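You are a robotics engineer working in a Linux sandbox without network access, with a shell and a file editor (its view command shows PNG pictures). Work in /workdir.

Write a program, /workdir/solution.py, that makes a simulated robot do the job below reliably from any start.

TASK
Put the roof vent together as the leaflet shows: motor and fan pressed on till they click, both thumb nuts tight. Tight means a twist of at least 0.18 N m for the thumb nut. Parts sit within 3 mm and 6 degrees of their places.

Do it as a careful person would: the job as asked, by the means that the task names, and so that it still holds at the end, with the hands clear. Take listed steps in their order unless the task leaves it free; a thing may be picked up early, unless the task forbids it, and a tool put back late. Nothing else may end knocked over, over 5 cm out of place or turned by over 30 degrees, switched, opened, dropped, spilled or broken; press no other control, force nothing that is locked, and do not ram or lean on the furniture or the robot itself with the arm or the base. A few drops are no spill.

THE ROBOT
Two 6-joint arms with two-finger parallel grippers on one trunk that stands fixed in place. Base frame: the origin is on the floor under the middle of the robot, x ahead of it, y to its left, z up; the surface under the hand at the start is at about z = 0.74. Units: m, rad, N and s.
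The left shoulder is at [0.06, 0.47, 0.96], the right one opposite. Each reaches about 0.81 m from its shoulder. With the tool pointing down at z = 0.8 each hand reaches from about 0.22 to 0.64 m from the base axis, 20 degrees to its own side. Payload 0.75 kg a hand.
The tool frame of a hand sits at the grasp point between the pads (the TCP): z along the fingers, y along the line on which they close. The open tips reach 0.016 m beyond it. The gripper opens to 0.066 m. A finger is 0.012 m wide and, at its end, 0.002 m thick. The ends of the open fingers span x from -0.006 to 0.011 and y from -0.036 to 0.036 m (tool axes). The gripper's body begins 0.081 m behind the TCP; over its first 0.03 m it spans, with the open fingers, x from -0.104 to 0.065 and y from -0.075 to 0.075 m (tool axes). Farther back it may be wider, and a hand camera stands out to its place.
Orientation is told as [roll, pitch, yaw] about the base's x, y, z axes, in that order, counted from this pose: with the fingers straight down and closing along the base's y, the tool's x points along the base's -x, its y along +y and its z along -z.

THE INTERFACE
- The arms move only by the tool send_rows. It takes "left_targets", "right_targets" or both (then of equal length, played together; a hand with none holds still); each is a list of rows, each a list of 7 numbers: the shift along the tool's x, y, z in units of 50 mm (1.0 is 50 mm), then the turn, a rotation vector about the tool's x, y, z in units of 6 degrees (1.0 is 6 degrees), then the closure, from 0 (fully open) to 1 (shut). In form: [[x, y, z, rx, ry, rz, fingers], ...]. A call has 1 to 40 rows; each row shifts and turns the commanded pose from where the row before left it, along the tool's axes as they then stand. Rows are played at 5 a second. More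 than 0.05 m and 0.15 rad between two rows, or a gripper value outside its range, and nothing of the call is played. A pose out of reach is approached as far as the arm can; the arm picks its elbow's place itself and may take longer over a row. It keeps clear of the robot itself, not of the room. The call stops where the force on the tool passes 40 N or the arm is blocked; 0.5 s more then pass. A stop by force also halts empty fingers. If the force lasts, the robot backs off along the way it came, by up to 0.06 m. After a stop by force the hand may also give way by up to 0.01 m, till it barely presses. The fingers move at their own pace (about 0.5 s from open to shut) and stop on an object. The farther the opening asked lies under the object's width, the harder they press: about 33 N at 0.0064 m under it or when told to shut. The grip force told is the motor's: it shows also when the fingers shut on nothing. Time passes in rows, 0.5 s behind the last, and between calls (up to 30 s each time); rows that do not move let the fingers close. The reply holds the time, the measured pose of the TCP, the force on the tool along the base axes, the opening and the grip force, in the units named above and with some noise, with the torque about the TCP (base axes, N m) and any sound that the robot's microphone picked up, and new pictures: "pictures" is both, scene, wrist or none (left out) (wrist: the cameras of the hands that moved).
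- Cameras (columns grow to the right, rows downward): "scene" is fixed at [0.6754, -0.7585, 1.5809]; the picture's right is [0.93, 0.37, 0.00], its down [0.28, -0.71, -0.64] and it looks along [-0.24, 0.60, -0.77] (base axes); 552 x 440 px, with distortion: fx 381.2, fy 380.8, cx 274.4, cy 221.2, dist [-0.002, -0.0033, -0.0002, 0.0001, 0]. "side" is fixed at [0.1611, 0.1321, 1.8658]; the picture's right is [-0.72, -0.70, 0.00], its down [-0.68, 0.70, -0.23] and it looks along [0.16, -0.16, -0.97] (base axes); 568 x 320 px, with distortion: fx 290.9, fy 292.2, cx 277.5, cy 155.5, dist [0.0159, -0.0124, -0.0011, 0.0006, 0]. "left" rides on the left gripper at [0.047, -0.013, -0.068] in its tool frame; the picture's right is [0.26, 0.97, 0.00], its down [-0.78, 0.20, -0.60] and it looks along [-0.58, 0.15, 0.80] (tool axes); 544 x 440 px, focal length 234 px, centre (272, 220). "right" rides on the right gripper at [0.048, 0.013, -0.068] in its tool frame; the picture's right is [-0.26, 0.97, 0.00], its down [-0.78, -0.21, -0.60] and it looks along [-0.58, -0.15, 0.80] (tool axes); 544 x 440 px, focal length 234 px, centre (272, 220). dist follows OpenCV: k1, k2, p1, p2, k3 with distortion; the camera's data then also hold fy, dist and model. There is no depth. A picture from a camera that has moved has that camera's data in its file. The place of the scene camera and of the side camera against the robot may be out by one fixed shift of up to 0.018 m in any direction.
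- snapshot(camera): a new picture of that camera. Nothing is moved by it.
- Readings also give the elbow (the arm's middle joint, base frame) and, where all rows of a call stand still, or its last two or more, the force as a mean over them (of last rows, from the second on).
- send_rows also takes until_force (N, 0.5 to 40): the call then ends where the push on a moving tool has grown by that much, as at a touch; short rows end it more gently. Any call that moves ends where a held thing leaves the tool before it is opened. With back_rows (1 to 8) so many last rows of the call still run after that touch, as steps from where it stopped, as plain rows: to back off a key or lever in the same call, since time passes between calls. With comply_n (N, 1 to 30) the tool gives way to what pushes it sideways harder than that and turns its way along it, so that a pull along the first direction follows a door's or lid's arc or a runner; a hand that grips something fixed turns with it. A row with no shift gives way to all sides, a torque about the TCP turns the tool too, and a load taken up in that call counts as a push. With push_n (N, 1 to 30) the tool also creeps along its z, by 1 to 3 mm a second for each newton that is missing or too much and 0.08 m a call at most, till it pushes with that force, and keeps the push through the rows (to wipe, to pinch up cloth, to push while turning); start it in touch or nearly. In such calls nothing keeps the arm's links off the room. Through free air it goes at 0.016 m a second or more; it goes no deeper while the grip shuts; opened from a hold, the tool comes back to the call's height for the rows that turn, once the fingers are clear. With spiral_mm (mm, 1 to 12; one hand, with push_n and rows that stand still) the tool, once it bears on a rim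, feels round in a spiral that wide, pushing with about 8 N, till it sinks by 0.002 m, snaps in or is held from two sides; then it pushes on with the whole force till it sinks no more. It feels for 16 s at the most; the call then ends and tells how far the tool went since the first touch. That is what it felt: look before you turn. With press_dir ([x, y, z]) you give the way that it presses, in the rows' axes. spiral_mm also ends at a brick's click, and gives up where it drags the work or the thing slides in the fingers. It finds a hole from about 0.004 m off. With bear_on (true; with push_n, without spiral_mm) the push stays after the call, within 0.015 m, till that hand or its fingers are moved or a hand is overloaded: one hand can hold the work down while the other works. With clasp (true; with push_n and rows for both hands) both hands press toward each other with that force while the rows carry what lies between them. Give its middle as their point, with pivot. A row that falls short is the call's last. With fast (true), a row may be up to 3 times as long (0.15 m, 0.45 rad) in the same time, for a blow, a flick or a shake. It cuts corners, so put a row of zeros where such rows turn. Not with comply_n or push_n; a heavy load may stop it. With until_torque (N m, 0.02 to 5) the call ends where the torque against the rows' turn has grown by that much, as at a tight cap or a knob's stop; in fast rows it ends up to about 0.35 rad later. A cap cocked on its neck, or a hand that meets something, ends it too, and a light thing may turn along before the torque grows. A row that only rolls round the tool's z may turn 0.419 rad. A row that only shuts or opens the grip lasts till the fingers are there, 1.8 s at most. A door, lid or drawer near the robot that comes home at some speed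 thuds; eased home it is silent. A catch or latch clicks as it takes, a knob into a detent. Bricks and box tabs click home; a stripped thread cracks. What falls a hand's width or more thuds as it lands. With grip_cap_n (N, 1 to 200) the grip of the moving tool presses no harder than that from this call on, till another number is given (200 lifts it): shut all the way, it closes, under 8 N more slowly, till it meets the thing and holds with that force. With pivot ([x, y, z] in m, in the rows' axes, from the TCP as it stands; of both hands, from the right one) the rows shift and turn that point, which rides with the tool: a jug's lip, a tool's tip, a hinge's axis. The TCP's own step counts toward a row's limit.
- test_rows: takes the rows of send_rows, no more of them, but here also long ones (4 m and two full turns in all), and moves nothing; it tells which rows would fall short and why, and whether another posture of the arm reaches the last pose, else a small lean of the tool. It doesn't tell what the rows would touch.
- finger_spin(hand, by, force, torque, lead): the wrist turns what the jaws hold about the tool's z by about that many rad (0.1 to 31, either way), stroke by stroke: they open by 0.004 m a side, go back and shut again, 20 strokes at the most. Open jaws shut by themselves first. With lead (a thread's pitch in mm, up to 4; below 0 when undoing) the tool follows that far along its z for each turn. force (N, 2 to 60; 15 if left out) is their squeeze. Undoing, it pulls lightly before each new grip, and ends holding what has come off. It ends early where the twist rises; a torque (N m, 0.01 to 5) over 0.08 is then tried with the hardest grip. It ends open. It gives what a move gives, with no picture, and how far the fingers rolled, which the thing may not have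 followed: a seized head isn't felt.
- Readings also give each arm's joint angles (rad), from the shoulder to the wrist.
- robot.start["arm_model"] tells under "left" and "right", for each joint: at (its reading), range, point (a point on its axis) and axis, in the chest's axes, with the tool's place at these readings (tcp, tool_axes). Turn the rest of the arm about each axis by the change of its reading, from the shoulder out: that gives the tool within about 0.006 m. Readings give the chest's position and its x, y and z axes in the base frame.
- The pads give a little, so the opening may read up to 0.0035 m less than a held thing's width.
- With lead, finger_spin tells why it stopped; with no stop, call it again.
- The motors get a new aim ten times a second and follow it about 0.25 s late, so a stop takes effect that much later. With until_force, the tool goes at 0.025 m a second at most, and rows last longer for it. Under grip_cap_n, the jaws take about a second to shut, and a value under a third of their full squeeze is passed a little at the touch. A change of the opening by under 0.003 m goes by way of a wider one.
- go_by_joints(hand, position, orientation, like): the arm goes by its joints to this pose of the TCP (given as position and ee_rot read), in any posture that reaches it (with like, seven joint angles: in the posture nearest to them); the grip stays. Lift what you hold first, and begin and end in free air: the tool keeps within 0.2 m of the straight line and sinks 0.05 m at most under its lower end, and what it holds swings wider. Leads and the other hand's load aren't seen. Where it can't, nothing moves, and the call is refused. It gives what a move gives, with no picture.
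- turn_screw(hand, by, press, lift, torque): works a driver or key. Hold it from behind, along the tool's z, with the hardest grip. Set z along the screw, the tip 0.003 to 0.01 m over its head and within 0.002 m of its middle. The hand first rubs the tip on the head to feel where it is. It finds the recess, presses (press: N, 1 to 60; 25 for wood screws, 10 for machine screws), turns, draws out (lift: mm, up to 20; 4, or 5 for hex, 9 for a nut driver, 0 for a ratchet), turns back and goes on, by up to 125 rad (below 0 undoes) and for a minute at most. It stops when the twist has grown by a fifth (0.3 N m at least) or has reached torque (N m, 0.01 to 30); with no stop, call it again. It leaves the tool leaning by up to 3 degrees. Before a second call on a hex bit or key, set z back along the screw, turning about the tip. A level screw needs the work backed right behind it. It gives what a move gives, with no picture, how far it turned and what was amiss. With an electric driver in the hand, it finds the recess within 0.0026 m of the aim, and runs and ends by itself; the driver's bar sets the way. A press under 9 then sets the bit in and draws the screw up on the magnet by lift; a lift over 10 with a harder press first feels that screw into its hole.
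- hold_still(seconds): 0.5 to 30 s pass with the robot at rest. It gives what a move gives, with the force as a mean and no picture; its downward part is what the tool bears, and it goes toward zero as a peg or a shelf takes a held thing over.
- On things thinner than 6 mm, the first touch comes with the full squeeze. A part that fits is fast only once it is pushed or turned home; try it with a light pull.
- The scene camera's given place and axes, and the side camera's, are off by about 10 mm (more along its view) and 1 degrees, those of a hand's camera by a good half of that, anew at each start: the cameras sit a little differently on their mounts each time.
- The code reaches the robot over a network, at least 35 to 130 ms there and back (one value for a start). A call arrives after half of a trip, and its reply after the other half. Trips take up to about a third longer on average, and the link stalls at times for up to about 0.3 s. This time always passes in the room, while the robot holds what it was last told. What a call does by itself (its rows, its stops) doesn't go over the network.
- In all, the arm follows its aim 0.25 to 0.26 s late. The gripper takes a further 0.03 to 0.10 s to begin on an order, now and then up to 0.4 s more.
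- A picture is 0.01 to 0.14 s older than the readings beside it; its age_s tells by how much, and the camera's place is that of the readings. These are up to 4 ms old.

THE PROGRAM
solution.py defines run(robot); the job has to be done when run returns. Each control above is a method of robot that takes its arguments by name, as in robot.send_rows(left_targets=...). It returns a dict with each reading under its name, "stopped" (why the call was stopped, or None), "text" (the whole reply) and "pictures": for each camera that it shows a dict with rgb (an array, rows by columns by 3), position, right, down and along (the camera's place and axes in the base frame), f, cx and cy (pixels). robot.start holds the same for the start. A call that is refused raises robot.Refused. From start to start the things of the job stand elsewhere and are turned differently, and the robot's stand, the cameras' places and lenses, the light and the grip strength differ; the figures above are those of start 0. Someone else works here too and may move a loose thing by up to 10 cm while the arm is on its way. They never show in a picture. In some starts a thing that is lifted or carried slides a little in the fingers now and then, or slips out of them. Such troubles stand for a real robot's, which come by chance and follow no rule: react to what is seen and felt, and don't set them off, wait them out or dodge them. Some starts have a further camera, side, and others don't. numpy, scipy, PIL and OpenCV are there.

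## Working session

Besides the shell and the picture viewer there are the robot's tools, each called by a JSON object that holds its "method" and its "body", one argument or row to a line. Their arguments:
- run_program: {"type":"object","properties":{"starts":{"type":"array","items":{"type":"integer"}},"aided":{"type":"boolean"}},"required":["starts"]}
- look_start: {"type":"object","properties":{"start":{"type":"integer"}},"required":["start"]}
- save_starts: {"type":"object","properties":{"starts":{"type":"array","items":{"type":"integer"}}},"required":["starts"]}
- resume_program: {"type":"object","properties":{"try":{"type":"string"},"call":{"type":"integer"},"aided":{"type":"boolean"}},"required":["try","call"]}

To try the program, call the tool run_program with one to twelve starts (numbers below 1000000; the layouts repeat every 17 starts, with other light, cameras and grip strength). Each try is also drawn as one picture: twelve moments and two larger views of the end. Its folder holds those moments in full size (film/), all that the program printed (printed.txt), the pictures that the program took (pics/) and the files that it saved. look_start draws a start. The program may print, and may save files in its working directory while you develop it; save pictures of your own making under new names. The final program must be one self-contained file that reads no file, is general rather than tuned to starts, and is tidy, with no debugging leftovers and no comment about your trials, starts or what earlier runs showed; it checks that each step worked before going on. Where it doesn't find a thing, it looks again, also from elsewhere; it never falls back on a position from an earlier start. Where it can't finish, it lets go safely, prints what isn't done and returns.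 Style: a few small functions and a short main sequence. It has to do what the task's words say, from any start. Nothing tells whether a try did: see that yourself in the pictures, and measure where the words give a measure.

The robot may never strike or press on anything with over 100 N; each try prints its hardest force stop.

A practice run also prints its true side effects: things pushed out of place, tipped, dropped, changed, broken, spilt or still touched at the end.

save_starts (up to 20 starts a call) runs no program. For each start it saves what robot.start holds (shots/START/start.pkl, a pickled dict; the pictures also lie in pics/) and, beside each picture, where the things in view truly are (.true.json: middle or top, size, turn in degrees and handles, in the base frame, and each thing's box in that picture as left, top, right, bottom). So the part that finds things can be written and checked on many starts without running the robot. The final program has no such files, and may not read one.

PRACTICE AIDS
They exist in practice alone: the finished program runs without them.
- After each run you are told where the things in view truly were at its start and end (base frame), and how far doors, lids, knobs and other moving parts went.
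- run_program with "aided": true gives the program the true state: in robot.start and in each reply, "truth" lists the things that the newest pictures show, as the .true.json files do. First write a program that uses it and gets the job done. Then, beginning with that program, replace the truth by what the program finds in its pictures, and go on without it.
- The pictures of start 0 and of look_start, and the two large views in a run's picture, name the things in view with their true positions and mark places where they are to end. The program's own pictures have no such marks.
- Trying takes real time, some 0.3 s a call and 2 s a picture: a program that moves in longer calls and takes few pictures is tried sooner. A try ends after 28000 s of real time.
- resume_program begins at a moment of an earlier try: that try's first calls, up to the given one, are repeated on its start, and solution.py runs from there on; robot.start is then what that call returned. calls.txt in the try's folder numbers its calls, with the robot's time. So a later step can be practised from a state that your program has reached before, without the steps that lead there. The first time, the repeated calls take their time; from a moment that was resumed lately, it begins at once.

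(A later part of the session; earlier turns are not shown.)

```bash
cd /workdir; ls; wc -l src/*.py; cat mk.sh; cat src/a_model.py
```

```text
__pycache__
dev
mk.sh
pics
runs
shots
solution.py
src
src_031
src_033
src_old
start0
view
  310 src/a_model.py
  152 src/b_view.py
  162 src/c_arm.py
  522 src/d_job.py
   56 src/z_dev.py
 1202 total
#!/bin/bash
# mk.sh dev/xN.py : build an experiment
cd /workdir; cat src/a_model.py src/b_view.py src/c_arm.py src/d_job.py src/z_dev.py $1 > solution.py; python3 -m py_compile solution.py
"""Puts the roof vent together with two arms, guided by the hand cameras."""
import collections
import contextlib
import itertools
import re

import cv2
import numpy as np
from scipy.spatial.transform import Rotation

inv, norm = np.linalg.inv, np.linalg.norm
MM, DEG = 0.001, np.pi / 180
TABLE = 0.74
STUD = 0.082

# Each part is a stack of tubes: (offset, bore, radius, bottom, top) in mm, and the edges that show:
# t and b are the top and bottom rims, i and j those of the bore, s the sides.
TUBES = {
    'base': [(0, 59.7, 100, 0, 6.8, 't'), (0, 59.75, 63.9, 3.5, 35.1, 'tij'), (0, 0, 12, 3.5, 34.5, 't'),
             (-82, 0, 9.5, 7, 49.8, 'ts'), (82, 0, 9.5, 7, 49.8, 'ts'),
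             (-82, 0, 3, 50, 109, 's'), (82, 0, 3, 50, 109, 's')],
    'dome': [(0, 0, 105.9, 0, 12, 'tb'), (0, 0, 45, 12, 28, ''), (0, 0, 13.65, 28, 49, 't'),
             (-82, 0, 3.6, 12, 14.9, 't'), (82, 0, 3.6, 12, 14.9, 't')],
    'screen': [(0, 12.3, 57.1, 0, 3.9, 'tb'), (0, 12.3, 16.7, 4, 18, 'tis')],
    'motor': [(0, 0, 17.7, 0, 7, 'tb'), (0, 0, 17.7, 7, 27.2, 'ts'), (0, 0, 16, 27.2, 29.9, 't'),
              (0, 0, 2.4, 30, 41, 's')],
    'fan': [(0, 0, 10.2, 12, 25.5, 'ts')],
    'spacer': [(0, 4, 9.25, 0, 40, 'tibs')],
    'nut': [(0, 2.9, 13.3, 5, 15, 'tib')],
}
# Corners of one fan blade, and of one finger in the tool frame, counted from its pad (mm).
BLADE = np.array([[9.7, -3.9, 0.5], [50.3, -17.2, 1], [53.8, 0, 6.5], [50.3, 17.2, 11.5], [9.7, 3.9, 10]])
FINGER = np.array([[8, 1.9, 16.9], [13.5, 13.7, -10], [8, 0.1, 16.9], [-1.7, 0.1, 16.9], [-18.5, 4.6, -30],
                   [-29, 7.5, -60], [17, 5, -30], [17, 21, -26]])
KNUCKLE = np.array([[16, 5, -24], [16, 19, -24], [25, 7, -42], [26, 25, -42], [25, 8, -55], [21, 35, -58], [-29, 8, -60]])
# How a part looks from above: colour, at which height, between which radii, and where the table begins (mm).
LOOKS = {'base': ('white', 7, 68, 96, 106), 'dome': ('white', 12, 0, 100, 114), 'screen': ('dark', 3, 18, 53, 62),
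         'motor': ('grey', 28, 0, 14, 40), 'fan': ('blue', 8, 0, 25, 60), 'spacer': ('dark', 20, 0, 7, 30),
         'nut': ('dark', 11, 0, 10, 20)}
# The turn after which a part that is not round looks the same again.
PERIOD = {'base': 180 * DEG, 'dome': 180 * DEG, 'fan': 72 * DEG}
# The parts in the leaflet's order.
KINDS = ('base', 'screen', 'motor', 'fan', 'spacer', 'spacer', 'dome', 'nut', 'nut')


class Trouble(Exception):
    """A step did not work."""


class Lost(Trouble):
    """A part is not where it was."""

    def __init__(self, part):
        super().__init__('the %s is not where it was' % part.kind)
        self.part = part


# ---------------------------------------------------------------- poses

def pose(position=(0, 0, 0), turn=(0, 0, 0)):
    matrix = np.eye(4)
    matrix[:3, :3] = cv2.Rodrigues(np.array(turn, float))[0]
    matrix[:3, 3] = position
    return matrix


def placed(matrix, position):
    """The same orientation at another position."""
    return pose(position - matrix[:3, 3]) @ matrix


def turn_of(matrix):
    return Rotation.from_matrix(matrix[:3, :3]).as_rotvec()


def apply(matrix, points):
    return points @ matrix[:3, :3].T + matrix[:3, 3]


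def adjoint(matrix):
    """Turns a small shift and turn of a frame into a twist about the origin."""
    axes = matrix[:3, :3]
    return np.block([[axes, np.cross(matrix[:3, 3], axes.T).T], [np.zeros((3, 3)), axes]])


def on_table(xy, yaw=0.0):
    return pose((*xy, TABLE), (0, 0, yaw))


def up(height):
    return pose((0, 0, height))


def yaw_of(matrix):
    return np.arctan2(matrix[1, 0], matrix[0, 0])


def wrapped(angle, period=2 * np.pi):
    return (angle + period / 2) % period - period / 2


def gap_to_line(xy, start, end):
    way = end - start
    return norm(xy - start - way * np.clip((xy - start) @ way / (way @ way + 1e-12), 0, 1))


def circle(radius, count):
    angle = np.linspace(0, 2 * np.pi, count, endpoint=False)
    return np.c_[radius * np.cos(angle), radius * np.sin(angle), np.zeros(count)]


def segment(start, end, count):
    """Points along a straight edge, each with the edge's direction."""
    share = np.linspace(0, 1, count + 2)[1:-1, None]
    return np.c_[start + share * (end - start), np.tile((end - start) / norm(end - start), (count, 1))]


# ---------------------------------------------------------------- what the robot believes

class Belief:
    """The frames of the arms and parts, with one covariance of all their errors."""

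    def __init__(self, size):
        self.frames = []
        self.cov = np.eye(6 * size)

    def nudge(self, step):
        for frame in self.frames:
            frame.nudge(step[frame.cols])


class Frame:
    """A pose that rides on a parent frame and has six uncertain numbers."""

    def __init__(self, belief, parent, local, spread):
        self.belief, self.cols = belief, np.arange(6) + 6 * len(belief.frames)
        belief.frames.append(self)
        self.reset(parent, local, spread)

    def reset(self, parent, local, spread):
        self.parent, self.local = parent, local
        self.belief.cov[self.cols] = self.belief.cov[:, self.cols] = 0
        self.loosen(spread)

    def loosen(self, spread):
        self.belief.cov[self.cols, self.cols] += np.square(spread)

    def pose(self):
        return self.parent.pose() @ self.local if self.parent else self.local

    def twists(self):
        return adjoint(self.pose())

    def motion(self):
        """How the frame moves with each uncertain number of the belief."""
        motion = self.parent.motion() if self.parent else np.zeros((6, len(self.belief.cov)))
        motion[:, self.cols] = self.twists()
        return motion

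    def nudge(self, step):
        self.local = self.local @ pose(step[:3], step[3:])

    def attach(self, parent, spread):
        """Hands the frame over to another parent without moving it."""
        where, change = self.pose(), np.eye(len(self.belief.cov))
        change[self.cols] = inv(adjoint(where)) @ (self.motion() - parent.motion())
        self.belief.cov = change @ self.belief.cov @ change.T
        self.parent, self.local = parent, inv(parent.pose()) @ where
        self.loosen(spread)


class Hand(Frame):
    """The tool frame of an arm; its uncertain numbers are the offsets of the six joints."""

    def __init__(self, belief, model, chest):
        turning = [0, 1, 3, 4, 5, 6]
        origin = np.array(model['point'][1])
        self.mounting = pose(chest + origin)
        self.axes = [np.array(model['axis'][j]) / norm(model['axis'][j]) for j in turning]
        self.points = np.array(model['point'])[turning] - origin
        self.zero = np.array(model['at'])[turning]
        self.tool = pose(model['tcp'] - origin, turn_of(np.transpose(model['tool_axes'])))
        self.joints, self.offsets, self.opening = self.zero.copy(), np.zeros(6), 0.0
        shoulder = Frame(belief, None, self.mounting, [6 * MM] * 3 + [0.4 * DEG] * 3)
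        super().__init__(belief, shoulder, self.tool, [2.5 * DEG] * 6)
        self.fingers = [Finger(self, side) for side in (-1, 1)]

    def chain(self, joints):
        """The tool's pose and the joints' twists in the shoulder's frame."""
        link, twists = np.eye(4), []
        for axis, point, angle in zip(self.axes, self.points, joints - self.zero):
            along = link[:3, :3] @ axis
            twists.append(np.r_[np.cross(apply(link, point), along), along])
            link = link @ pose(point, axis * angle) @ pose(-point)
        return link @ self.tool, np.transpose(twists)

    def solve(self, goal, joints):
        """The joint angles, near the given ones, that put the tool at a pose in the shoulder's frame."""
        for _ in range(40):
            tool, twists = self.chain(joints)
            miss = inv(tool) @ goal
            miss, moves = np.r_[miss[:3, 3], turn_of(miss)], adjoint(inv(tool)) @ twists
            if norm(miss) < 1e-6:
                break
            step = np.linalg.solve(moves.T @ moves + 1e-6 * np.eye(6), moves.T @ miss)
            joints = joints + step / max(1, np.abs(step).max() / 0.3)
        return joints

    def twists(self):
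        return adjoint(self.parent.pose()) @ self.chain(self.joints + self.offsets)[1]

    def nudge(self, step):
        self.offsets = self.offsets + step
        self.local = self.chain(self.joints + self.offsets)[0]


class Finger:
    """One finger of a hand, as its camera sees it."""

    def __init__(self, hand, side):
        self.hand, self.side, self.pose, self.motion = hand, side, hand.pose, hand.motion

    def plates(self):
        return [(piece * MM + [0, self.hand.opening / 2, 0]) * [1, self.side, 1] for piece in (FINGER, KNUCKLE)]

    def edges(self, eye):
        corners = self.plates()[0]
        return np.vstack([segment(corners[a], corners[b], count) for a, b, count in ((0, 1, 14), (2, 3, 6), (3, 4, 20))])


class Part(Frame):
    """One part of the vent; its frame is in the middle of its underside."""

    def __init__(self, belief, kind):
        super().__init__(belief, None, np.eye(4), [1] * 6)
        self.kind, self.known, self.looks, self.origin = kind, False, LOOKS[kind], None
        self.wobble = 0.05 * DEG if kind == 'nut' else 0.7 * DEG  # how far one picture may change its tilt in the hand
        self.own, self.fitted = [(*np.multiply(tube[:5], MM), tube[5]) for tube in TUBES[kind]], []

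    @property
    def tubes(self):
        return self.own + [(part.local[0, 3] + x, bore, radius, part.local[2, 3] + bottom, part.local[2, 3] + top, shown)
                           for part in self.fitted for x, bore, radius, bottom, top, shown in part.bulk]

    @property
    def bulk(self):
        return self.tubes + [(0, 0, 54 * MM, 0, 12 * MM, '')] * (self.kind == 'fan')

    @property
    def radius(self):
        return max(tube[2] for tube in self.bulk)

    @property
    def top(self):
        return self.pose()[2, 3] + max(tube[4] for tube in self.bulk)

    @property
    def xy(self):
        return self.pose()[:2, 3]

    @property
    def yaw(self):
        return yaw_of(self.pose())

    def stand(self, xy, yaw=None):
        """Takes the part to stand upright on the table near this place."""
        self.reset(None, on_table(xy, self.yaw if yaw is None else yaw),
                   [20 * MM, 20 * MM, 0.1 * MM, 0.05 * DEG, 0.05 * DEG, 10 * DEG])
        self.known = True

    def absorb(self, part):
        """From now on the fitted part is seen as a piece of this one."""
        part.known = False
        self.fitted.append(part)
        if part.kind == 'dome':
            self.looks = ('white', part.looks[1] + part.local[2, 3] / MM, *part.looks[2:])

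    def plates(self):
        count = 5 if self.kind == 'fan' else 0
        return [apply(pose(turn=(0, 0, 72 * DEG * k)), BLADE * MM) for k in range(count)]

    def edges(self, eye):
        """Points on the edges that may show from the eye, each with the edge's direction."""
        edges = [segment(a, b, 6) for blade in self.plates() for a, b in zip(blade, blade[1:])]
        for x, bore, radius, bottom, top, shown in self.tubes:
            rims = {'t': (radius, top), 'b': (radius, bottom), 'i': (bore, top), 'j': (bore, bottom)}
            for size, z in [rims[key] for key in shown if key in rims]:
                ring = circle(1, int(np.clip(size / MM * 2.5, 12, 120)))
                edges.append(np.c_[size * ring + [x, 0, z], np.cross([0, 0, 1], ring)])
            away = np.hypot(eye[0] - x, eye[1])
            for side in (-1, 1) if 's' in shown and away > radius else ():
                angle = np.arctan2(eye[1], eye[0] - x) + side * np.arccos(radius / away)
                foot = np.array([x + radius * np.cos(angle), radius * np.sin(angle), bottom])
                edges.append(segment(foot, foot + [0, 0, top - bottom], int((top - bottom) / (3.5 * MM))))
        return np.vstack(edges)

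    def hides(self, where, points, eye):
        """Which points lie behind this part if it has that pose, seen from the eye."""
        own, skin = inv(where), 0.1 * MM
        points = apply(own, points)
        ray, hidden = apply(own, eye) - points, np.zeros(len(points), bool)
        for x, bore, radius, bottom, top, _ in self.tubes:
            ends = (np.array([[bottom + skin], [top - skin]]) - points[:, 2]) / (ray[:, 2] + 1e-12)
            first, last = np.clip(np.sort(ends, axis=0), 0, 1)
            start, way = points[:, :2] - [x, 0], ray[:, :2]
            nearest = np.clip(-(start * way).sum(1) / ((way * way).sum(1) + 1e-12), first, last)
            at_first, at_last, at_nearest = (norm(start + way * t[:, None], axis=1) for t in (first, last, nearest))
            hidden |= (last > first) & (at_nearest < radius - skin) & (np.maximum(at_first, at_last) > bore + skin)
        return hidden
```

```bash
cd /workdir; cat src/b_view.py
```

```text
# ---------------------------------------------------------------- seeing

# How well a pose suits a picture: as a mean over the edges in sight, and as their sum beyond chance.
Sighting = collections.namedtuple('Sighting', 'pose score evidence')


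class View:
    """One picture of a hand camera, and the fitting of the belief to it."""

    def __init__(self, shot, camera, parts):
        self.camera, self.fingers, self.parts = camera, camera.parent.fingers, parts
        self.focus, self.centre = shot['f'], np.array([shot['cx'], shot['cy']]) - 0.5
        rgb = cv2.GaussianBlur(np.asarray(shot['rgb'], np.float32), (0, 0), 0.7) + 1
        self.size = np.array(rgb.shape[1::-1])
        greenness = rgb[..., 1] / np.sqrt(rgb[..., 0] * rgb[..., 2])
        green = (greenness > 1.18) & (rgb[..., 1] > rgb[..., 2]) & (rgb[..., 1] > 40)
        self.rgb = rgb * 90 / (np.median(rgb[green][:, 1]) if green.mean() > 0.01 else 90)
        self.table = np.median(self.rgb[green], axis=0) if green.mean() > 0.01 else np.array([66, 90, 66])
        across, down = (cv2.Sobel(self.rgb, -1, *order) / 8 for order in ((1, 0), (0, 1)))
        slopes = np.array([np.minimum(norm(across * np.cos(a) + down * np.sin(a), axis=2), 12) / 12
                           for a in np.arange(8) * np.pi / 8], np.float32)
        self.slopes = np.array([cv2.GaussianBlur(cv2.dilate(slope, np.ones((3, 3))), (0, 0), 1.2)
                                for slope in slopes - 0.7 * np.roll(slopes, 4, axis=0)])

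    def project(self, points):
        points = apply(inv(self.camera.pose()), points)
        return points[:, :2] / np.maximum(points[:, 2:], 0.005) * self.focus + self.centre

    def cover(self, frames):
        """The pixels that fingers or fan blades cover."""
        mask = np.zeros(self.size[::-1], np.uint8)
        for frame in frames:
            for plate in frame.plates():
                corners = self.project(apply(frame.pose(), plate))
                cv2.fillConvexPoly(mask, cv2.convexHull(np.int32(np.round(corners))), 1)
        return cv2.dilate(mask, np.ones((7, 7))) > 0

    def outline(self, thing, where):
        """The edge points that are in sight if the thing has that pose, their pixels and the edges' normals."""
        eye = self.camera.pose()[:3, 3]
        edges = thing.edges(apply(inv(where), eye))
        points = apply(where, edges[:, :3])
        pixels = self.project(points)
        along = self.project(points + edges[:, 3:] @ where[:3, :3].T * 1e-4) - pixels
        normals = np.c_[-along[:, 1], along[:, 0]] / (norm(along, axis=1)[:, None] + 1e-12)
        seen = ((pixels > 4) & (pixels < self.size - 5)).all(axis=1)
        if thing in self.parts:
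            others = [part for part in self.parts if part.known and part is not thing]
            seen[seen] = ~self.cover(self.fingers + others)[tuple(np.int32(pixels[seen, ::-1] + 0.5).T)]
            for part in [thing] + others:
                seen[seen] = ~part.hides(where if part is thing else part.pose(), points[seen], eye)
        return points[seen], pixels[seen], normals[seen]

    def match(self, thing, where, reach):
        """Where, up to reach pixels from that pose, the thing suits the picture best."""
        points, pixels, normals = self.outline(thing, where)
        if not len(points):
            return Sighting(where, 0, 0)
        slopes = np.pad(self.slopes, ((0, 0), (reach, reach), (reach, reach)))
        bins = np.int32(np.round(np.arctan2(normals[:, 1], normals[:, 0]) * 8 / np.pi)) % 8
        scores = np.zeros((2 * reach + 1, 2 * reach + 1))
        for (u, v), k in zip(np.int32(pixels + 0.5), bins):
            scores += slopes[k, v:v + 2 * reach + 1, u:u + 2 * reach + 1]
        shift = np.array(np.unravel_index(scores.argmax(), scores.shape)[::-1]) - reach
        rates = [(self.project(points + axis * MM) - pixels).mean(axis=0) for axis in where[:3, :2].T]
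        slide = np.linalg.lstsq(np.transpose(rates), shift, rcond=0.01)[0] * MM
        return Sighting(where @ pose((*slide, 0)), scores.max() / (len(points) + 8), scores.max() - 0.3 * len(points))

    def search(self, part, where, reach, turn=np.pi):
        """Like match, but a part that is not round is also tried turned by up to that angle."""
        seen, turn = self.match(part, where, reach), min(turn, PERIOD.get(part.kind, 0) / 2)
        for limit, step, reach in ((turn * (turn > 10 * DEG), 3 * DEG, 14), (min(turn, 10 * DEG), DEG, 2)):
            tries = {angle: self.match(part, seen.pose @ pose(turn=(0, 0, angle)), reach if limit else 2)
                     for angle in np.linspace(-limit, limit, 1 + 2 * round(limit / step))}
            seen = tries[max(tries, key=lambda angle: tries[angle].evidence - 1.5 * abs(angle) / (limit + DEG))]
        return seen

    def search_hand(self, part):
        """Like search, for a part that may have slid or tilted between the fingers."""
        hand, kept = part.parent.pose(), self.search(part, part.pose(), 6, 10 * DEG)
        tries = [self.match(part, up(-slide) @ hand @ pose(PAD, (0, tilt, 0)) @ pose(-PAD) @ part.local, 10)
                 for slide in np.arange(-3, 10, 3) * MM for tilt in np.arange(-9, 10, 3) * DEG]
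        moved = self.search(part, max(tries, key=lambda seen: seen.score).pose, 2, 10 * DEG)
        return moved if moved.score > kept.score + 0.04 else kept

    def seek(self, pixels, normals, width):
        """How far the nearest strong edge lies from each pixel along its normal, and whether there is one."""
        steps = np.arange(-width - 1, width + 1.01, 0.5)
        grid = np.float32(pixels[:, None] + steps[:, None] * normals[:, None])
        profile = cv2.remap(self.rgb, grid, None, cv2.INTER_LINEAR, borderMode=cv2.BORDER_REPLICATE)
        slope = norm(profile[:, 2:] - profile[:, :-2], axis=2)
        before, middle, after, steps = slope[:, :-2], slope[:, 1:-1], slope[:, 2:], steps[2:-2]
        merit = np.sqrt(middle) * (middle >= before) * (middle > after) * np.exp(-(steps / width) ** 2)
        best = np.arange(len(pixels)), merit.argmax(axis=1)
        bend = np.minimum(before[best] - 2 * middle[best] + after[best], -1e-6)
        return steps[best[1]] + 0.25 * (before[best] - after[best]) / bend, (merit[best] > 0) & (middle[best] > 5)

    def pull(self, thing, width, seen=None):
        """What the picture's edges, or else the pose it was seen in, ask of the belief about the thing."""
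        points, pixels, normals = self.outline(thing, thing.pose() if seen is None else seen)
        if not len(points):
            return 0, 0
        if seen is None:
            gaps, found = self.seek(pixels, normals, width)
            weights = found / (1 + (gaps / max(width / 5, 0.35)) ** 2) / max(width / 2, 1) ** 2
        else:
            goals, points = pixels, apply(thing.pose() @ inv(seen), points)
            pixels = self.project(points)
            gaps, weights = ((goals - pixels) * normals).sum(1), np.full(len(points), 1 / width ** 2)
        camera = self.camera.pose()
        depth = apply(inv(camera), points)[:, 2:]
        lever = np.c_[normals * self.focus, -((pixels - self.centre) * normals).sum(1)] / depth @ camera[:3, :3].T
        rows = np.c_[lever, np.cross(points, lever)] @ (thing.motion() - self.camera.motion())
        return rows.T @ (rows * weights[:, None]), rows.T @ (weights * gaps)

    def fit(self, sightings):
        """Corrects the belief until the things, from the poses they were seen in, lie on the picture's edges."""
        belief, camera = self.camera.belief, self.camera.pose()
        prior, total = inv(belief.cov), np.zeros(len(belief.cov))
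        for k, width in enumerate((8, 8, 5, 4, 3, 2, 2, 1.5, 1.5)):
            moved = self.camera.pose() @ inv(camera)
            pulls = [self.pull(thing, width, moved @ seen if k < 2 else None) for thing, seen in sightings.items()]
            information = prior + sum(pull[0] for pull in pulls)
            step = np.linalg.solve(information, sum(pull[1] for pull in pulls) - prior @ total)
            belief.nudge(step)
            total += step
        cov = inv(information)
        belief.cov = (cov + cov.T) / 2

    def colours(self):
        red, green, blue = np.moveaxis(self.rgb / self.table, 2, 0)
        bluish = blue > 1.9 * red
        grey = ~bluish & ((green < 0.87 * np.sqrt(red * blue)) | (green < 0.4))
        return {'table': ~grey & ~bluish, 'blue': bluish, 'grey': grey & (green > 0.5),
                'white': grey & (green > 1.15), 'dark': grey & (green < 1.2)}

    def spots(self, part):
        """Places on the table whose colours would suit the part, the best first."""
        colour, z, inner, outer, beyond = part.looks
        x, y = np.meshgrid(np.arange(0.1, 0.9, 2 * MM), np.arange(-0.8, 0.8, 2 * MM))
        pixels = self.project(np.c_[x.ravel(), y.ravel(), np.full(x.size, TABLE + z * MM)])
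        pixels, free, colours = np.float32(pixels).reshape(*x.shape, 2), ~self.cover(self.fingers), self.colours()
        radii = np.hypot(*np.mgrid[-beyond - 10:beyond + 11:2, -beyond - 10:beyond + 11:2])
        shares = []
        for name, low, high in ((colour, inner, outer), ('table', beyond, beyond + 10)):
            ring = np.float32((radii >= low) & (radii <= high))
            plane = cv2.remap(np.float32(free * (colours[name] - 0.25)), pixels, None, cv2.INTER_LINEAR)
            shares.append(cv2.filter2D(plane, -1, ring / ring.sum(), borderType=cv2.BORDER_CONSTANT) / 0.75)
        score = cv2.GaussianBlur(np.maximum(shares[0], 0) * np.maximum(shares[1], 0), (0, 0), 1.5)
        peaks = (score > 0.2) & (score == cv2.dilate(score, np.ones((21, 21))))
        return np.c_[x[peaks], y[peaks], score[peaks]][np.argsort(-score[peaks])]
```

```bash
cd /workdir; cat src/c_arm.py
```

```text
# ---------------------------------------------------------------- moving

DOWN = np.diag([-1.0, 1, -1, 1])
WRIST, PAD = np.array([0, 0, -0.2]), np.array([3, 0, 11]) * MM
REACH, SAG, STIFFNESS = 0.582, 8 * MM, 240
# For each joint: the least step for which it is led through its slack, and half of that slack.
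SLACK = np.array([[0.025, np.inf, np.inf, np.inf, np.inf, 0.15], [0.2, 0, 0, 0, 0, 0.3]]) * DEG


class Arm:
    """One arm with its hand and camera. Goals are true poses; the aim is what the robot was told."""

    def __init__(self, robot, side, belief):
        self.robot, self.side, self.sign = robot, side, 1 if side == 'left' else -1
        self.hand = Hand(belief, robot.start['arm_model'][side], np.array(robot.start['chest position']))
        self.shoulder, self.sounds, self.idle = self.hand.mounting[:3, 3], [], []
        self.spin = np.sign(self.hand.axes[5] @ self.hand.tool[:3, 2])
        self.note(robot.start)
        shot = robot.start['pictures'][side]
        camera = pose(shot['position'], turn_of(np.transpose([shot['right'], shot['down'], shot['along']])))
        self.camera = Frame(belief, self.hand, inv(self.reading) @ camera, [5 * MM] * 3 + [0.6 * DEG] * 3)
        self.aim, self.closure, self.doubt, self.adrift = self.reading, 0.0, 1.0, False
        self.rest = self.tool(np.array([0.27, 0.48 * self.sign, 1.0]))

    def note(self, reply):
        """Takes over the readings of a reply."""
        hand, side = self.hand, self.side
        turn = Rotation.from_euler('xyz', reply[side + '_ee_rot']).as_rotvec()
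        self.reply, self.reading = reply, pose(reply[side + '_position'], turn) @ DOWN
        self.push, self.twist = reply[side + '_force'][2], -self.reading[:3, 2] @ reply[side + '_ft_torque']
        self.sounds += re.findall('snap|click|pop|crack', str(reply.get('heard')))
        hand.joints = hand.solve(inv(hand.mounting) @ self.reading, np.delete(reply[side + '_joint angles'], 2))
        hand.opening = reply[side + '_grip_width']
        hand.nudge(np.zeros(6))

    def snapshot(self):
        self.play([self.aim], pictures='wrist')
        return self.reply['pictures'][self.side]

    def heading(self, point):
        return np.arctan2(point[1] - self.shoulder[1], point[0] - self.shoulder[0])

    def tool(self, point, lean=0.0, swing=0.0, twist=0.0):
        """The tool at a point: leaning away from the shoulder, swung about the vertical, twisted about its axis."""
        return (pose(point, (0, 0, self.heading(point) + swing)) @ pose(turn=(0, -lean, 0))
                @ pose(turn=(0, 0, twist)) @ DOWN)

    def stretch(self, goal):
        """The share of the arm's reach that a pose takes."""
        return norm(apply(goal, WRIST) - self.hand.parent.pose()[:3, 3]) / REACH

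    def within_reach(self, goal):
        """The pose, drawn level toward the shoulder as far as the arm's length demands."""
        arm = apply(goal, WRIST) - self.hand.parent.pose()[:3, 3]
        excess = 1 - np.sqrt((1.025 * REACH) ** 2 - arm[2] ** 2) / norm(arm[:2])
        return pose(-max(excess, 0) * arm * [1, 1, 0]) @ goal

    def joints_for(self, goal):
        """The joint readings at which the tool truly has that pose."""
        hand = self.hand
        start = hand.joints + [0, 0, 0, 0, 0, self.spin * turn_of(inv(hand.pose()) @ goal)[2]]
        return wrapped(hand.solve(inv(hand.parent.pose()) @ goal, start) - hand.offsets)

    def aimed_joints(self):
        return self.hand.solve(inv(self.hand.mounting) @ self.aim, self.hand.joints)

    def aim_at(self, joints):
        return self.hand.mounting @ self.hand.chain(joints)[0]

    def rows(self, aims):
        steps = [inv(before) @ after for before, after in zip([self.aim] + aims, aims)]
        return [[*map(float, step[:3, 3] / 0.05), *map(float, turn_of(step) / (6 * DEG)), self.closure] for step in steps]

    def can_take(self, goal):
        """Whether the arm gets down to that pose with its wrist bent and clear of the robot's body."""
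        joints = self.joints_for(pose((-8 * MM, 0, -5 * MM)) @ goal)
        if joints[4] < 0.2 or abs(joints[3]) > 1.5 or abs(joints[5]) > 2.9:
            return False
        aims = [self.aim_at(self.joints_for(self.within_reach(up(0.15) @ goal))), self.aim_at(joints)]
        return 'body' not in self.robot.test_rows(**{self.side + '_targets': self.rows(aims)})['text']

    def play(self, aims, **options):
        """Sends the rows that lead through these aims; tells whether they ran out without the torque growing."""
        for first in range(0, len(aims), 40):
            batch = aims[first:first + 40]
            self.note(self.robot.send_rows(**{self.side + '_targets': self.rows(batch)}, **options))
            self.aim, stopped = batch[-1], self.reply['stopped']
            if stopped or 'out of reach' in self.reply['text']:
                self.aim, self.adrift = self.reading, True
                if 'torque grew' not in str(stopped):
                    raise Trouble(stopped or 'a pose is out of reach')
                return False
        return True

    def move(self, goal, speed=0.2):
        """Goes along a straight line to the goal, with the tool turning as the joints would turn it."""
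        first, last = self.aimed_joints(), self.joints_for(self.within_reach(up(SAG) @ goal))
        begin, end = self.aim, self.aim_at(last)
        way = (end - begin)[:3, 3]
        turn = max(norm(turn_of(inv(begin) @ end)), np.abs(last - first)[[3, 5]].sum() / 1.5)
        count = int(max(norm(way) * 5 / speed, turn / 0.09)) + 1
        self.play([placed(self.aim_at(first + share * (last - first)), begin[:3, 3] + share * way)
                   for share in np.arange(1, count + 1) / count])

    def steer(self, goal, point, drop):
        """One short step down and toward the goal, with the joints led through their slack."""
        hand, here = self.hand, self.hand.pose()
        turn = turn_of(goal @ inv(here))
        turn[:2] *= 0.5 * (norm(turn[:2]) > 0.8 * DEG)
        at = apply(here, point)
        miss = np.clip(apply(goal, point) - at, -15 * MM, 15 * MM)
        wanted = np.r_[0.65 * miss[:2], -drop, 0.1 * np.clip(turn, -2.5 * DEG, 2.5 * DEG)]
        moves = np.diag([1, 1, 1, 0.1, 0.1, 0.1]) @ adjoint(pose(-at)) @ hand.twists()
        step = np.linalg.solve(moves.T @ moves + 1.5e-4 * np.eye(6), moves.T @ wanted)
        lead = wrapped(self.aimed_joints() - hand.joints)
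        lead = np.where((abs(step) > SLACK[0]) & (lead * np.sign(step) < SLACK[1]), SLACK[1] * np.sign(step), lead)
        self.play([self.aim_at(hand.joints + step + lead)])

    def press(self, force):
        """Pushes straight down and lets up: the joints are told to go as much farther as they give under that force."""
        tool, twists = self.hand.chain(self.hand.joints)
        give = twists.T @ np.r_[0, 0, -force, np.cross(tool[:3, 3], [0, 0, -force])] / STIFFNESS
        aims = [self.aim_at(self.aimed_joints() + share * give) for share in np.linspace(0, 1, 9)]
        self.play(aims + aims[-1:] * 2)
        note('  pressed', force, self.reply[self.side + '_force'], self.reply[self.side + '_ft_torque'], (self.reading[:3, 3] / MM).round(1), self.sounds)  # DEV
        self.play(aims[::-2])

    def wiggle(self, radius):
        """Leads the hand once round a level circle about its aim."""
        ring = circle(radius, 10)
        self.play([pose(point) @ self.aim for point in (*ring, ring[0], np.zeros(3))])

    def roll(self, angle, rate, **options):
        """Turns the hand about the line through the middle of its pads."""
        count = int(abs(angle) / rate) + 1
        return self.play([self.aim @ pose(PAD, (0, 0, angle * k / count)) @ pose(-PAD) for k in range(1, count + 1)],
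                         **options)

    def jump(self, aim):
        """Goes by the joints, which also makes the aim known exactly."""
        like = np.insert(self.hand.joints, 2, 0).tolist() if self.adrift else None
        turn = Rotation.from_matrix((aim @ DOWN)[:3, :3]).as_euler('xyz').tolist()
        with contextlib.suppress(self.robot.Refused):
            self.note(self.robot.go_by_joints(hand=self.side, position=aim[:3, 3].tolist(), orientation=turn,
                                              **({'like': like} if like else {})))
            self.aim, self.adrift = aim, False

    def rise(self, height):
        """Goes straight up, at first in short steps that keep the hand from swerving."""
        start = self.hand.pose()
        for _ in range(10):
            if self.hand.pose()[2, 3] < start[2, 3] + 0.018:
                self.steer(start, PAD, -5 * MM)
        self.move(up(height) @ start, 0.1)
        if self.adrift:
            self.jump(self.aim)

    def grip(self, opening):
        self.closure = float(np.clip(1 - opening / 0.066, 0, 1))
        self.play([self.aim] * 2)
```

```bash
cd /workdir; cat -n src/d_job.py | sed -n 1,290p
```

```text
     1	
     2	
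     3	# ---------------------------------------------------------------- finding the parts
     4	
     5	# Places on an arm's side of the table that its camera looks at, each with the tool's lean in degrees.
     6	SWEEP = ((0.26, 0.14, -5), (0.42, 0.06, 10), (0.6, 0.17, 15), (0.58, 0.46, 15), (0.42, 0.36, 0), (0.26, 0.42, -15))
     7	
     8	
     9	class Scene:
    10	    """The arms and the parts, and the ways of looking at them."""
    11	
    12	    def __init__(self, robot):
    13	        self.robot, self.belief = robot, Belief(6 + len(KINDS))
    14	        self.arms = [Arm(robot, side, self.belief) for side in ('left', 'right')]
    15	        self.parts = [Part(self.belief, kind) for kind in KINDS]
    16	        self.base = self.parts[0]
    17	
    18	    def travel(self, arm, goal):
    19	        """Goes to the goal high enough for the hand and its load to pass over all parts on the way."""
    20	        here, other = arm.hand.pose(), self.arms[arm is self.arms[0]]
    21	        if goal is not arm.rest and norm(other.hand.pose()[:3, 3] - other.rest[:3, 3]) > 0.05:
    22	            self.travel(other, other.rest)
    23	        load = [part for part in self.parts if part.known and part.parent is arm.hand]
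    24	        below = max([0.02] + [here[2, 3] - part.pose()[2, 3] for part in load])
    25	        tops = [part.top for part in self.parts if part.known and part not in load
    26	                and gap_to_line(part.xy, here[:2, 3], goal[:2, 3]) < part.radius + 0.14]
    27	        floor, speed = max(tops + [TABLE + 0.02]) + below + 0.025, 0.12 if load else 0.2
    28	        if norm(goal[:2, 3] - here[:2, 3]) > 0.012 or norm(turn_of(inv(here) @ goal)) > 10 * DEG:
    29	            for end in (here, goal):
    30	                if end[2, 3] < floor - 5 * MM:
    31	                    arm.move(up(floor - end[2, 3]) @ end, speed)
    32	        arm.move(goal, speed)
    33	
    34	    def view(self, arm):
    35	        arm.hand.loosen([0.02 * DEG + arm.doubt * 0.5 * DEG] * 6)
    36	        arm.camera.loosen(arm.doubt * np.array([MM] * 3 + [0.2 * DEG] * 3))
    37	        return View(arm.snapshot(), arm.camera, self.parts)
    38	
    39	    def look(self, arm, xy, distance, twist=0.0, lean=0.0):
    40	        """A view with that place on the table in the middle of the picture's free half."""
    41	        sight = apply(arm.camera.local, distance * np.array([0, -0.39, 0.92]))
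    42	        for lean in lean + np.arange(0, 60, 5) * DEG:
    43	            goal = arm.tool(np.array([*xy, TABLE]), lean, twist=twist) @ pose(-sight)
    44	            if arm.stretch(goal) < 0.98:
    45	                break
    46	        self.travel(arm, goal)
    47	        return self.view(arm)
    48	
    49	    def check(self, arm, *things):
    50	        """Corrects the belief from a picture of these parts; those that stand have to be near their places."""
    51	        view, sightings = self.view(arm), {}
    52	        for thing in things:
    53	            held = thing.parent is arm.hand
    54	            seen, score, _ = view.search_hand(thing) if held else view.search(thing, thing.pose(), 22, 10 * DEG)
    55	            change = inv(thing.pose()) @ seen
    56	            note('  sight', thing.kind, round(score, 2), (change[:3, 3] / MM).round(1), (turn_of(change) / DEG).round())  # DEV
    57	            if score > 0.48:
    58	                usual = [0.5 * MM] * 3 + [thing.wobble] * 3 if held else [0.5 * MM, 0.5 * MM, 0, 0, 0, 0.3 * DEG]
    59	                thing.loosen(np.maximum(usual, np.abs(np.r_[change[:3, 3], turn_of(change)])))
    60	                sightings[thing] = seen
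    61	            elif not held:
    62	                shot(view, things, 'lost')  # DEV
    63	                raise Lost(thing)
    64	        if sightings:
    65	            view.fit(sightings)
    66	        shot(view, things, 'check')  # DEV
    67	
    68	    def candidates(self, view, part):
    69	        """Where the view may show this part standing on the table: (merit, pose)."""
    70	        spots = [spot for spot in view.spots(part)[:5] if spot[2] > 0.35]
    71	        found = [(view.search(part, on_table(spot[:2], part.yaw), 10), spot[2]) for spot in spots]
    72	        return [(seen.score + 0.2 * colour, seen.pose) for seen, colour in found if seen.score > 0.62]
    73	
    74	    def calibrate(self, arm):
    75	        """Learns where the arm and its camera truly are from the fingers and from views of the base."""
    76	        base = self.base
    77	        for xy in [base.xy] * base.known + [(0.5, 0.05), (0.45, 0.2), (0.45, -0.1), (0.35, 0.05), (0.6, 0.05)]:
    78	            view = self.look(arm, xy, 0.38, lean=15 * DEG)
    79	            view.fit({finger: view.match(finger, finger.pose(), 45).pose for finger in arm.hand.fingers})
    80	            found = self.candidates(view, base)
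    81	            if found:
    82	                break
    83	        else:
    84	            raise Trouble('the base is not to be seen')
    85	        seen = max(found, key=lambda candidate: candidate[0])[1]
    86	        if not base.known:
    87	            base.stand(seen[:2, 3], yaw_of(seen))
    88	        for distance, twist, lean in ((0.33, 0, 10), (0.27, 45, 10), (0.27, -40, 20), (0.24, 10, 0), (0.3, 80, 30)):
    89	            view = self.look(arm, seen[:2, 3], distance, twist * DEG * arm.sign, lean * DEG)
    90	            seen, score, _ = view.search(base, placed(base.pose(), seen[:3, 3]), 40, 15 * DEG)
    91	            note('  calibrate', round(score, 2), ((inv(base.pose()) @ seen)[:2, 3] / MM).round(1))  # DEV
    92	            if score > 0.6:
    93	                view.fit({base: seen, **{f: view.match(f, f.pose(), 3).pose for f in arm.hand.fingers}})
    94	                arm.doubt *= 0.3
    95	            seen = base.pose()
    96	
    97	    def room(self, xy, part):
    98	        """The gap that the part would have to its neighbours at that place."""
    99	        return min([1] + [norm(other.xy - xy) - other.radius - part.radius
   100	                          for other in self.parts if other.known and other is not part])
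   101	
   102	    def is_free(self, xy, part):
   103	        """Whether no other part on the table takes up that place."""
   104	        return all(norm(other.xy - xy) > max(0.85 * (other.radius + part.radius), 0.024)
   105	                   for other in self.parts if other.known and other.parent is None and other is not part)
   106	
   107	    def survey(self, missing, near=None):
   108	        """Looks for these parts: round a place, if one is given, then all over the table, up to three times."""
   109	        looks = [(arm, (x, y * arm.sign), 0.36, twist, lean)
   110	                 for twist in (0, 35, -35) for arm in self.arms[::-1] for x, y, lean in SWEEP]
   111	        if near is not None:
   112	            looks = [(self.arms[int(near[1] < 0)], near, 0.33, twist, 10) for twist in (0, 50, -50)] + looks
   113	        found = []
   114	        while not all(part.known for part in missing):
   115	            if not looks:
   116	                raise Trouble('not to be seen: ' + ', '.join(part.kind for part in missing if not part.known))
   117	            arm, xy, distance, twist, lean = looks.pop(0)
   118	            view = self.look(arm, xy, distance, twist * DEG, lean * DEG)
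   119	            for part in {part.kind: part for part in missing if not part.known}.values():
   120	                found += [(*candidate, part.kind) for candidate in self.candidates(view, part)]
   121	            swept = len(looks) in (0, 2 * len(SWEEP), 4 * len(SWEEP))
   122	            needed = 0 if swept else np.inf if near is None else 0.82
   123	            for merit, seen, kind in sorted(found, key=lambda candidate: -candidate[0]):
   124	                part = next((part for part in missing if part.kind == kind and not part.known), None)
   125	                if part and merit > needed and self.is_free(seen[:2, 3], part):
   126	                    part.stand(seen[:2, 3], part.yaw + wrapped(yaw_of(seen) - part.yaw, PERIOD.get(kind, DEG)))
   127	                    note('  found', kind, round(merit, 2), part.xy.round(3), round(part.yaw / DEG))  # DEV
   128	
   129	    def find(self, part):
   130	        part.known = False
   131	        self.survey([part], part.xy)
   132	
   133	
   134	# ---------------------------------------------------------------- the job
   135	
   136	SITE = np.array([0.345, 0.0])
   137	# For each part (mm): how high above its underside it is gripped and how wide it is there;
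   138	# how high above the table it meets its post or stud, and how high it comes to rest.
   139	SIZES = {'base': (45, 18.4, 0, 0), 'screen': (13.5, 32.8, 34.5, 9), 'motor': (17, 35, 35, 27), 'fan': (20, 20.4, 68, 57.5),
   140	         'spacer': (26, 18, 109, 50), 'dome': (39, 27.2, 97, 80), 'nut': (11, 26.3, 109, 101)}
   141	GRIP, WIDTH, MOUTH, SEAT = ({kind: sizes[k] * MM for kind, sizes in SIZES.items()} for k in range(4))
   142	# The hand as boxes in the tool frame: x from and to, half width, z from and to (mm). The first two open with it.
   143	BOXES = np.array([[-8, 13, 10, -5, 17], [-25, 28, 30, -81, -5], [25, 72, 40, -111, -52], [-104, 65, 75, -200, -81]])
   144	# How much wider than a part the hand opens, where its short steps begin, and how far past a seat it may feel.
   145	SPARE, HOVER, OVER = 0.022, 0.035, 0.008
   146	# The twist that is aimed at and the least that will do (N m), how far the wrist turns each way, and the thread.
   147	FIRM, TIGHT, STROKE = 0.27, 0.21, 2.75
   148	PITCH, NUT_HOME = 1 * MM, 95 * MM
   149	
   150	
   151	class Job(Scene):
   152	    """The handling of the parts."""
   153	
   154	    def __init__(self, robot):
   155	        super().__init__(robot)
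   156	        self.site, self.tight = SITE, []
   157	
   158	    def clearance(self, goal, part, xy):
   159	        """The gap between the open hand at that pose and all but the part, or pillar, that it grips at xy."""
   160	        rims = [apply(other.pose(), circle(radius, 8 + int(radius / (2 * MM))) + [x, 0, top])
   161	                for other in self.parts if other.known for x, _, radius, _, top, _ in other.bulk
   162	                if (other is self.base or other is not part)
   163	                and not (radius < 0.02 and norm(apply(other.pose(), np.array([x, 0, 0]))[:2] - xy) < 5 * MM)]
   164	        points = np.vstack(rims)
   165	        x, y, z = apply(inv(goal), points[points[:, 2] > apply(goal, PAD)[2] - 7 * MM]).T
   166	        boxes = BOXES * MM + np.outer([1, 1, 0, 0], [0, 0, (WIDTH[part.kind] + SPARE) / 2, 0, 0])
   167	        return min(norm(np.maximum([np.maximum(x0 - x, x - x1), abs(y) - half, np.maximum(z0 - z, z - z1)], 0),
   168	                        axis=0).min(initial=1) for x0, x1, half, z0, z1 in boxes)
   169	
   170	    def grasps(self, arm, part, foot, lean, hover=HOVER):
   171	        """The poses of the tool for holding the part with its underside at foot, those with most room first."""
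   172	        point = foot + [0, 0, GRIP[part.kind] + 4 * MM * abs(np.sin(lean))]
   173	        goals = [arm.tool(point, lean, swing) @ pose(-PAD) for swing in sorted(np.arange(-90, 91, 15) * DEG, key=abs)]
   174	        goals = [goal for goal in goals if max(arm.stretch(goal), arm.stretch(up(hover) @ goal)) <= 1]
   175	        gaps = [min(self.clearance(goal, part, foot[:2]), 12 * MM) for goal in goals]
   176	        return [goals[k] for k in np.argsort(np.negative(gaps), kind='stable') if gaps[k] > 3 * MM]
   177	
   178	    def plan(self, part, start, ends, hover=HOVER, most=44, turn=None):
   179	        """An arm that can hold the part at the start and at one of the ends with one lean, as little as may be.
   180	
   181	        With turn, the part is to be turned by that much or half a turn more. Returns the arm, its poses and the end."""
   182	        for lean in sorted(np.arange(-20, most + 1, 4) * DEG, key=lambda lean: abs(lean - DEG)):
   183	            for arm in sorted(self.arms, key=lambda arm: norm(start + ends[0] - 2 * arm.shoulder)):
   184	                firsts = self.grasps(arm, part, start, lean)
   185	                for end in ends if firsts else ():
   186	                    for last in self.grasps(arm, part, end, lean, hover):
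   187	                        suited = [first for first in firsts
   188	                                  if turn is None or abs(wrapped(yaw_of(last @ inv(first)) - turn, np.pi)) < 8 * DEG]
   189	                        while suited and not arm.can_take(suited[0]):
   190	                            firsts = [first for first in firsts if first is not suited[0]]
   191	                            suited.pop(0)
   192	                        if suited and arm.can_take(last):
   193	                            return arm, suited[0], last, end
   194	        return None
   195	
   196	    def descend(self, arm, goal, point, things, depth=0.0):
   197	        """Lowers that point of the tool in short steps, guided by pictures, to the goal and as much deeper.
   198	
   199	        Stopped well short of that depth, it feels round for a way on. Returns how far below the goal it got."""
   200	        next_look, wiggles, pushes, heard = np.inf, [2.5 * MM, 3.5 * MM], [], len(arm.sounds)
   201	        for _ in range(70):
   202	            height = (apply(arm.hand.pose(), point) - apply(goal(), point))[2]
   203	            pushes.append(arm.push)
   204	            stopped = arm.push > np.median(pushes[:9]) + 5.5
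   205	            note('   down', ((apply(goal(), point) - apply(arm.hand.pose(), point)) / MM).round(1), (turn_of(goal() @ inv(arm.hand.pose())) / DEG).round(1), arm.reply[arm.side + '_force'])  # DEV
   206	            if stopped and wiggles and OVER - depth < height - 3.5 * MM < 0 and not arm.sounds[heard:]:
   207	                note('  wiggle', round(-height / MM, 1))  # DEV
   208	                arm.wiggle(wiggles.pop(0))
   209	                continue
   210	            if height + depth < 1.5 * MM or stopped or arm.sounds[heard:]:
   211	                break
   212	            if 6 * MM < height < next_look:
   213	                next_look = 0.6 * height
   214	                self.check(arm, *things)
   215	            arm.steer(goal(), point, min(3 * MM, height + depth))
   216	        return -height
   217	
   218	    def close_on(self, arm, part, goal):
   219	        """Lowers the open hand round the part and shuts it."""
   220	        seen_as = part if part.known else self.base
   221	        self.descend(arm, goal, PAD, [seen_as])
   222	        self.check(arm, seen_as)
   223	        for count in range(8):
   224	            miss = apply(inv(arm.hand.pose()) @ goal(), PAD) - PAD
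   225	            if (np.abs(miss) < np.array([1.5, 2.5, 2.5]) * MM * (1 + count / 7)).all():
   226	                break
   227	            arm.steer(goal(), PAD, np.clip(miss[2], -3 * MM, 3 * MM))
   228	        else:
   229	            raise Trouble('the hand did not get round the ' + part.kind)
   230	        arm.grip(0)
   231	        note('  width', arm.hand.opening, 'miss', (miss / MM).round(1), count)  # DEV
   232	        if abs(arm.hand.opening - WIDTH[part.kind]) > 2.5 * MM:
   233	            raise Trouble('the hand missed the ' + part.kind)
   234	
   235	    def pick(self, arm, part, tool, foot=np.zeros(3)):
   236	        """Grips the part, or the pillar at that place of it, with the tool turned as in that pose."""
   237	        def goal():
   238	            return placed(tool, apply(part.pose(), foot) + offset)
   239	
   240	        offset = tool[:3, 3] - apply(part.pose(), foot)
   241	        arm.closure = 1 - (WIDTH[part.kind] + SPARE) / 0.066
   242	        self.travel(arm, up(0.06) @ goal())
   243	        self.check(arm, part if part.known else self.base)
   244	        arm.move(up(HOVER) @ goal())
   245	        self.close_on(arm, part, goal)
   246	
   247	    def lift(self, arm, part, tool):
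   248	        """Picks the part up and looks how it lies in the hand."""
   249	        self.pick(arm, part, tool)
   250	        if part.parent is None:
   251	            part.origin = part.pose()
   252	        part.attach(arm.hand, [MM] * 3 + [2 * part.wobble] * 3)
   253	        self.check(arm, part)
   254	        arm.rise(0.035)
   255	        note('  held', (part.local[:3, 3] / MM).round(1), (part.local[:2, 2] / DEG).round(1))  # DEV
   256	
   257	    def release(self, arm, part):
   258	        arm.play([up(4 * MM) @ arm.aim])
   259	        arm.grip(WIDTH[part.kind] + SPARE)
   260	        arm.rise(0.045)
   261	
   262	    def lower(self, arm, part, target, others, depth):
   263	        """Brings the held part over its target and lowers it; returns how deep it got."""
   264	        def goal():
   265	            return target() @ inv(part.local)
   266	
   267	        self.travel(arm, up(HOVER + 0.015) @ goal())
   268	        self.check(arm, part, *others)
   269	        arm.move(up(HOVER) @ goal())
   270	        return self.descend(arm, goal, part.local[:3, 3], [part, *others], depth)
   271	
   272	    def put_down(self, arm, part, place):
   273	        self.lower(arm, part, lambda: place, [], OVER)
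   274	        part.stand(part.xy)
   275	        self.release(arm, part)
   276	
   277	    def attempt(self, step, part):
   278	        """Does a step with a part; after trouble it lets go, finds the part anew and tries again."""
   279	        for tries_left in range(5, -1, -1):
   280	            try:
   281	                return step(part)
   282	            except (Trouble, self.robot.Refused) as trouble:
   283	                note('TROUBLE', step.__name__, part.kind, trouble); print('trouble at', len(LOG), step.__name__, part.kind, str(trouble)[:70])  # DEV
   284	                self.let_go()
   285	                if not tries_left:
   286	                    raise
   287	                lost = trouble.part if isinstance(trouble, Lost) else part
   288	                self.find(lost.parent or lost)
   289	
   290	    def let_go(self):
```

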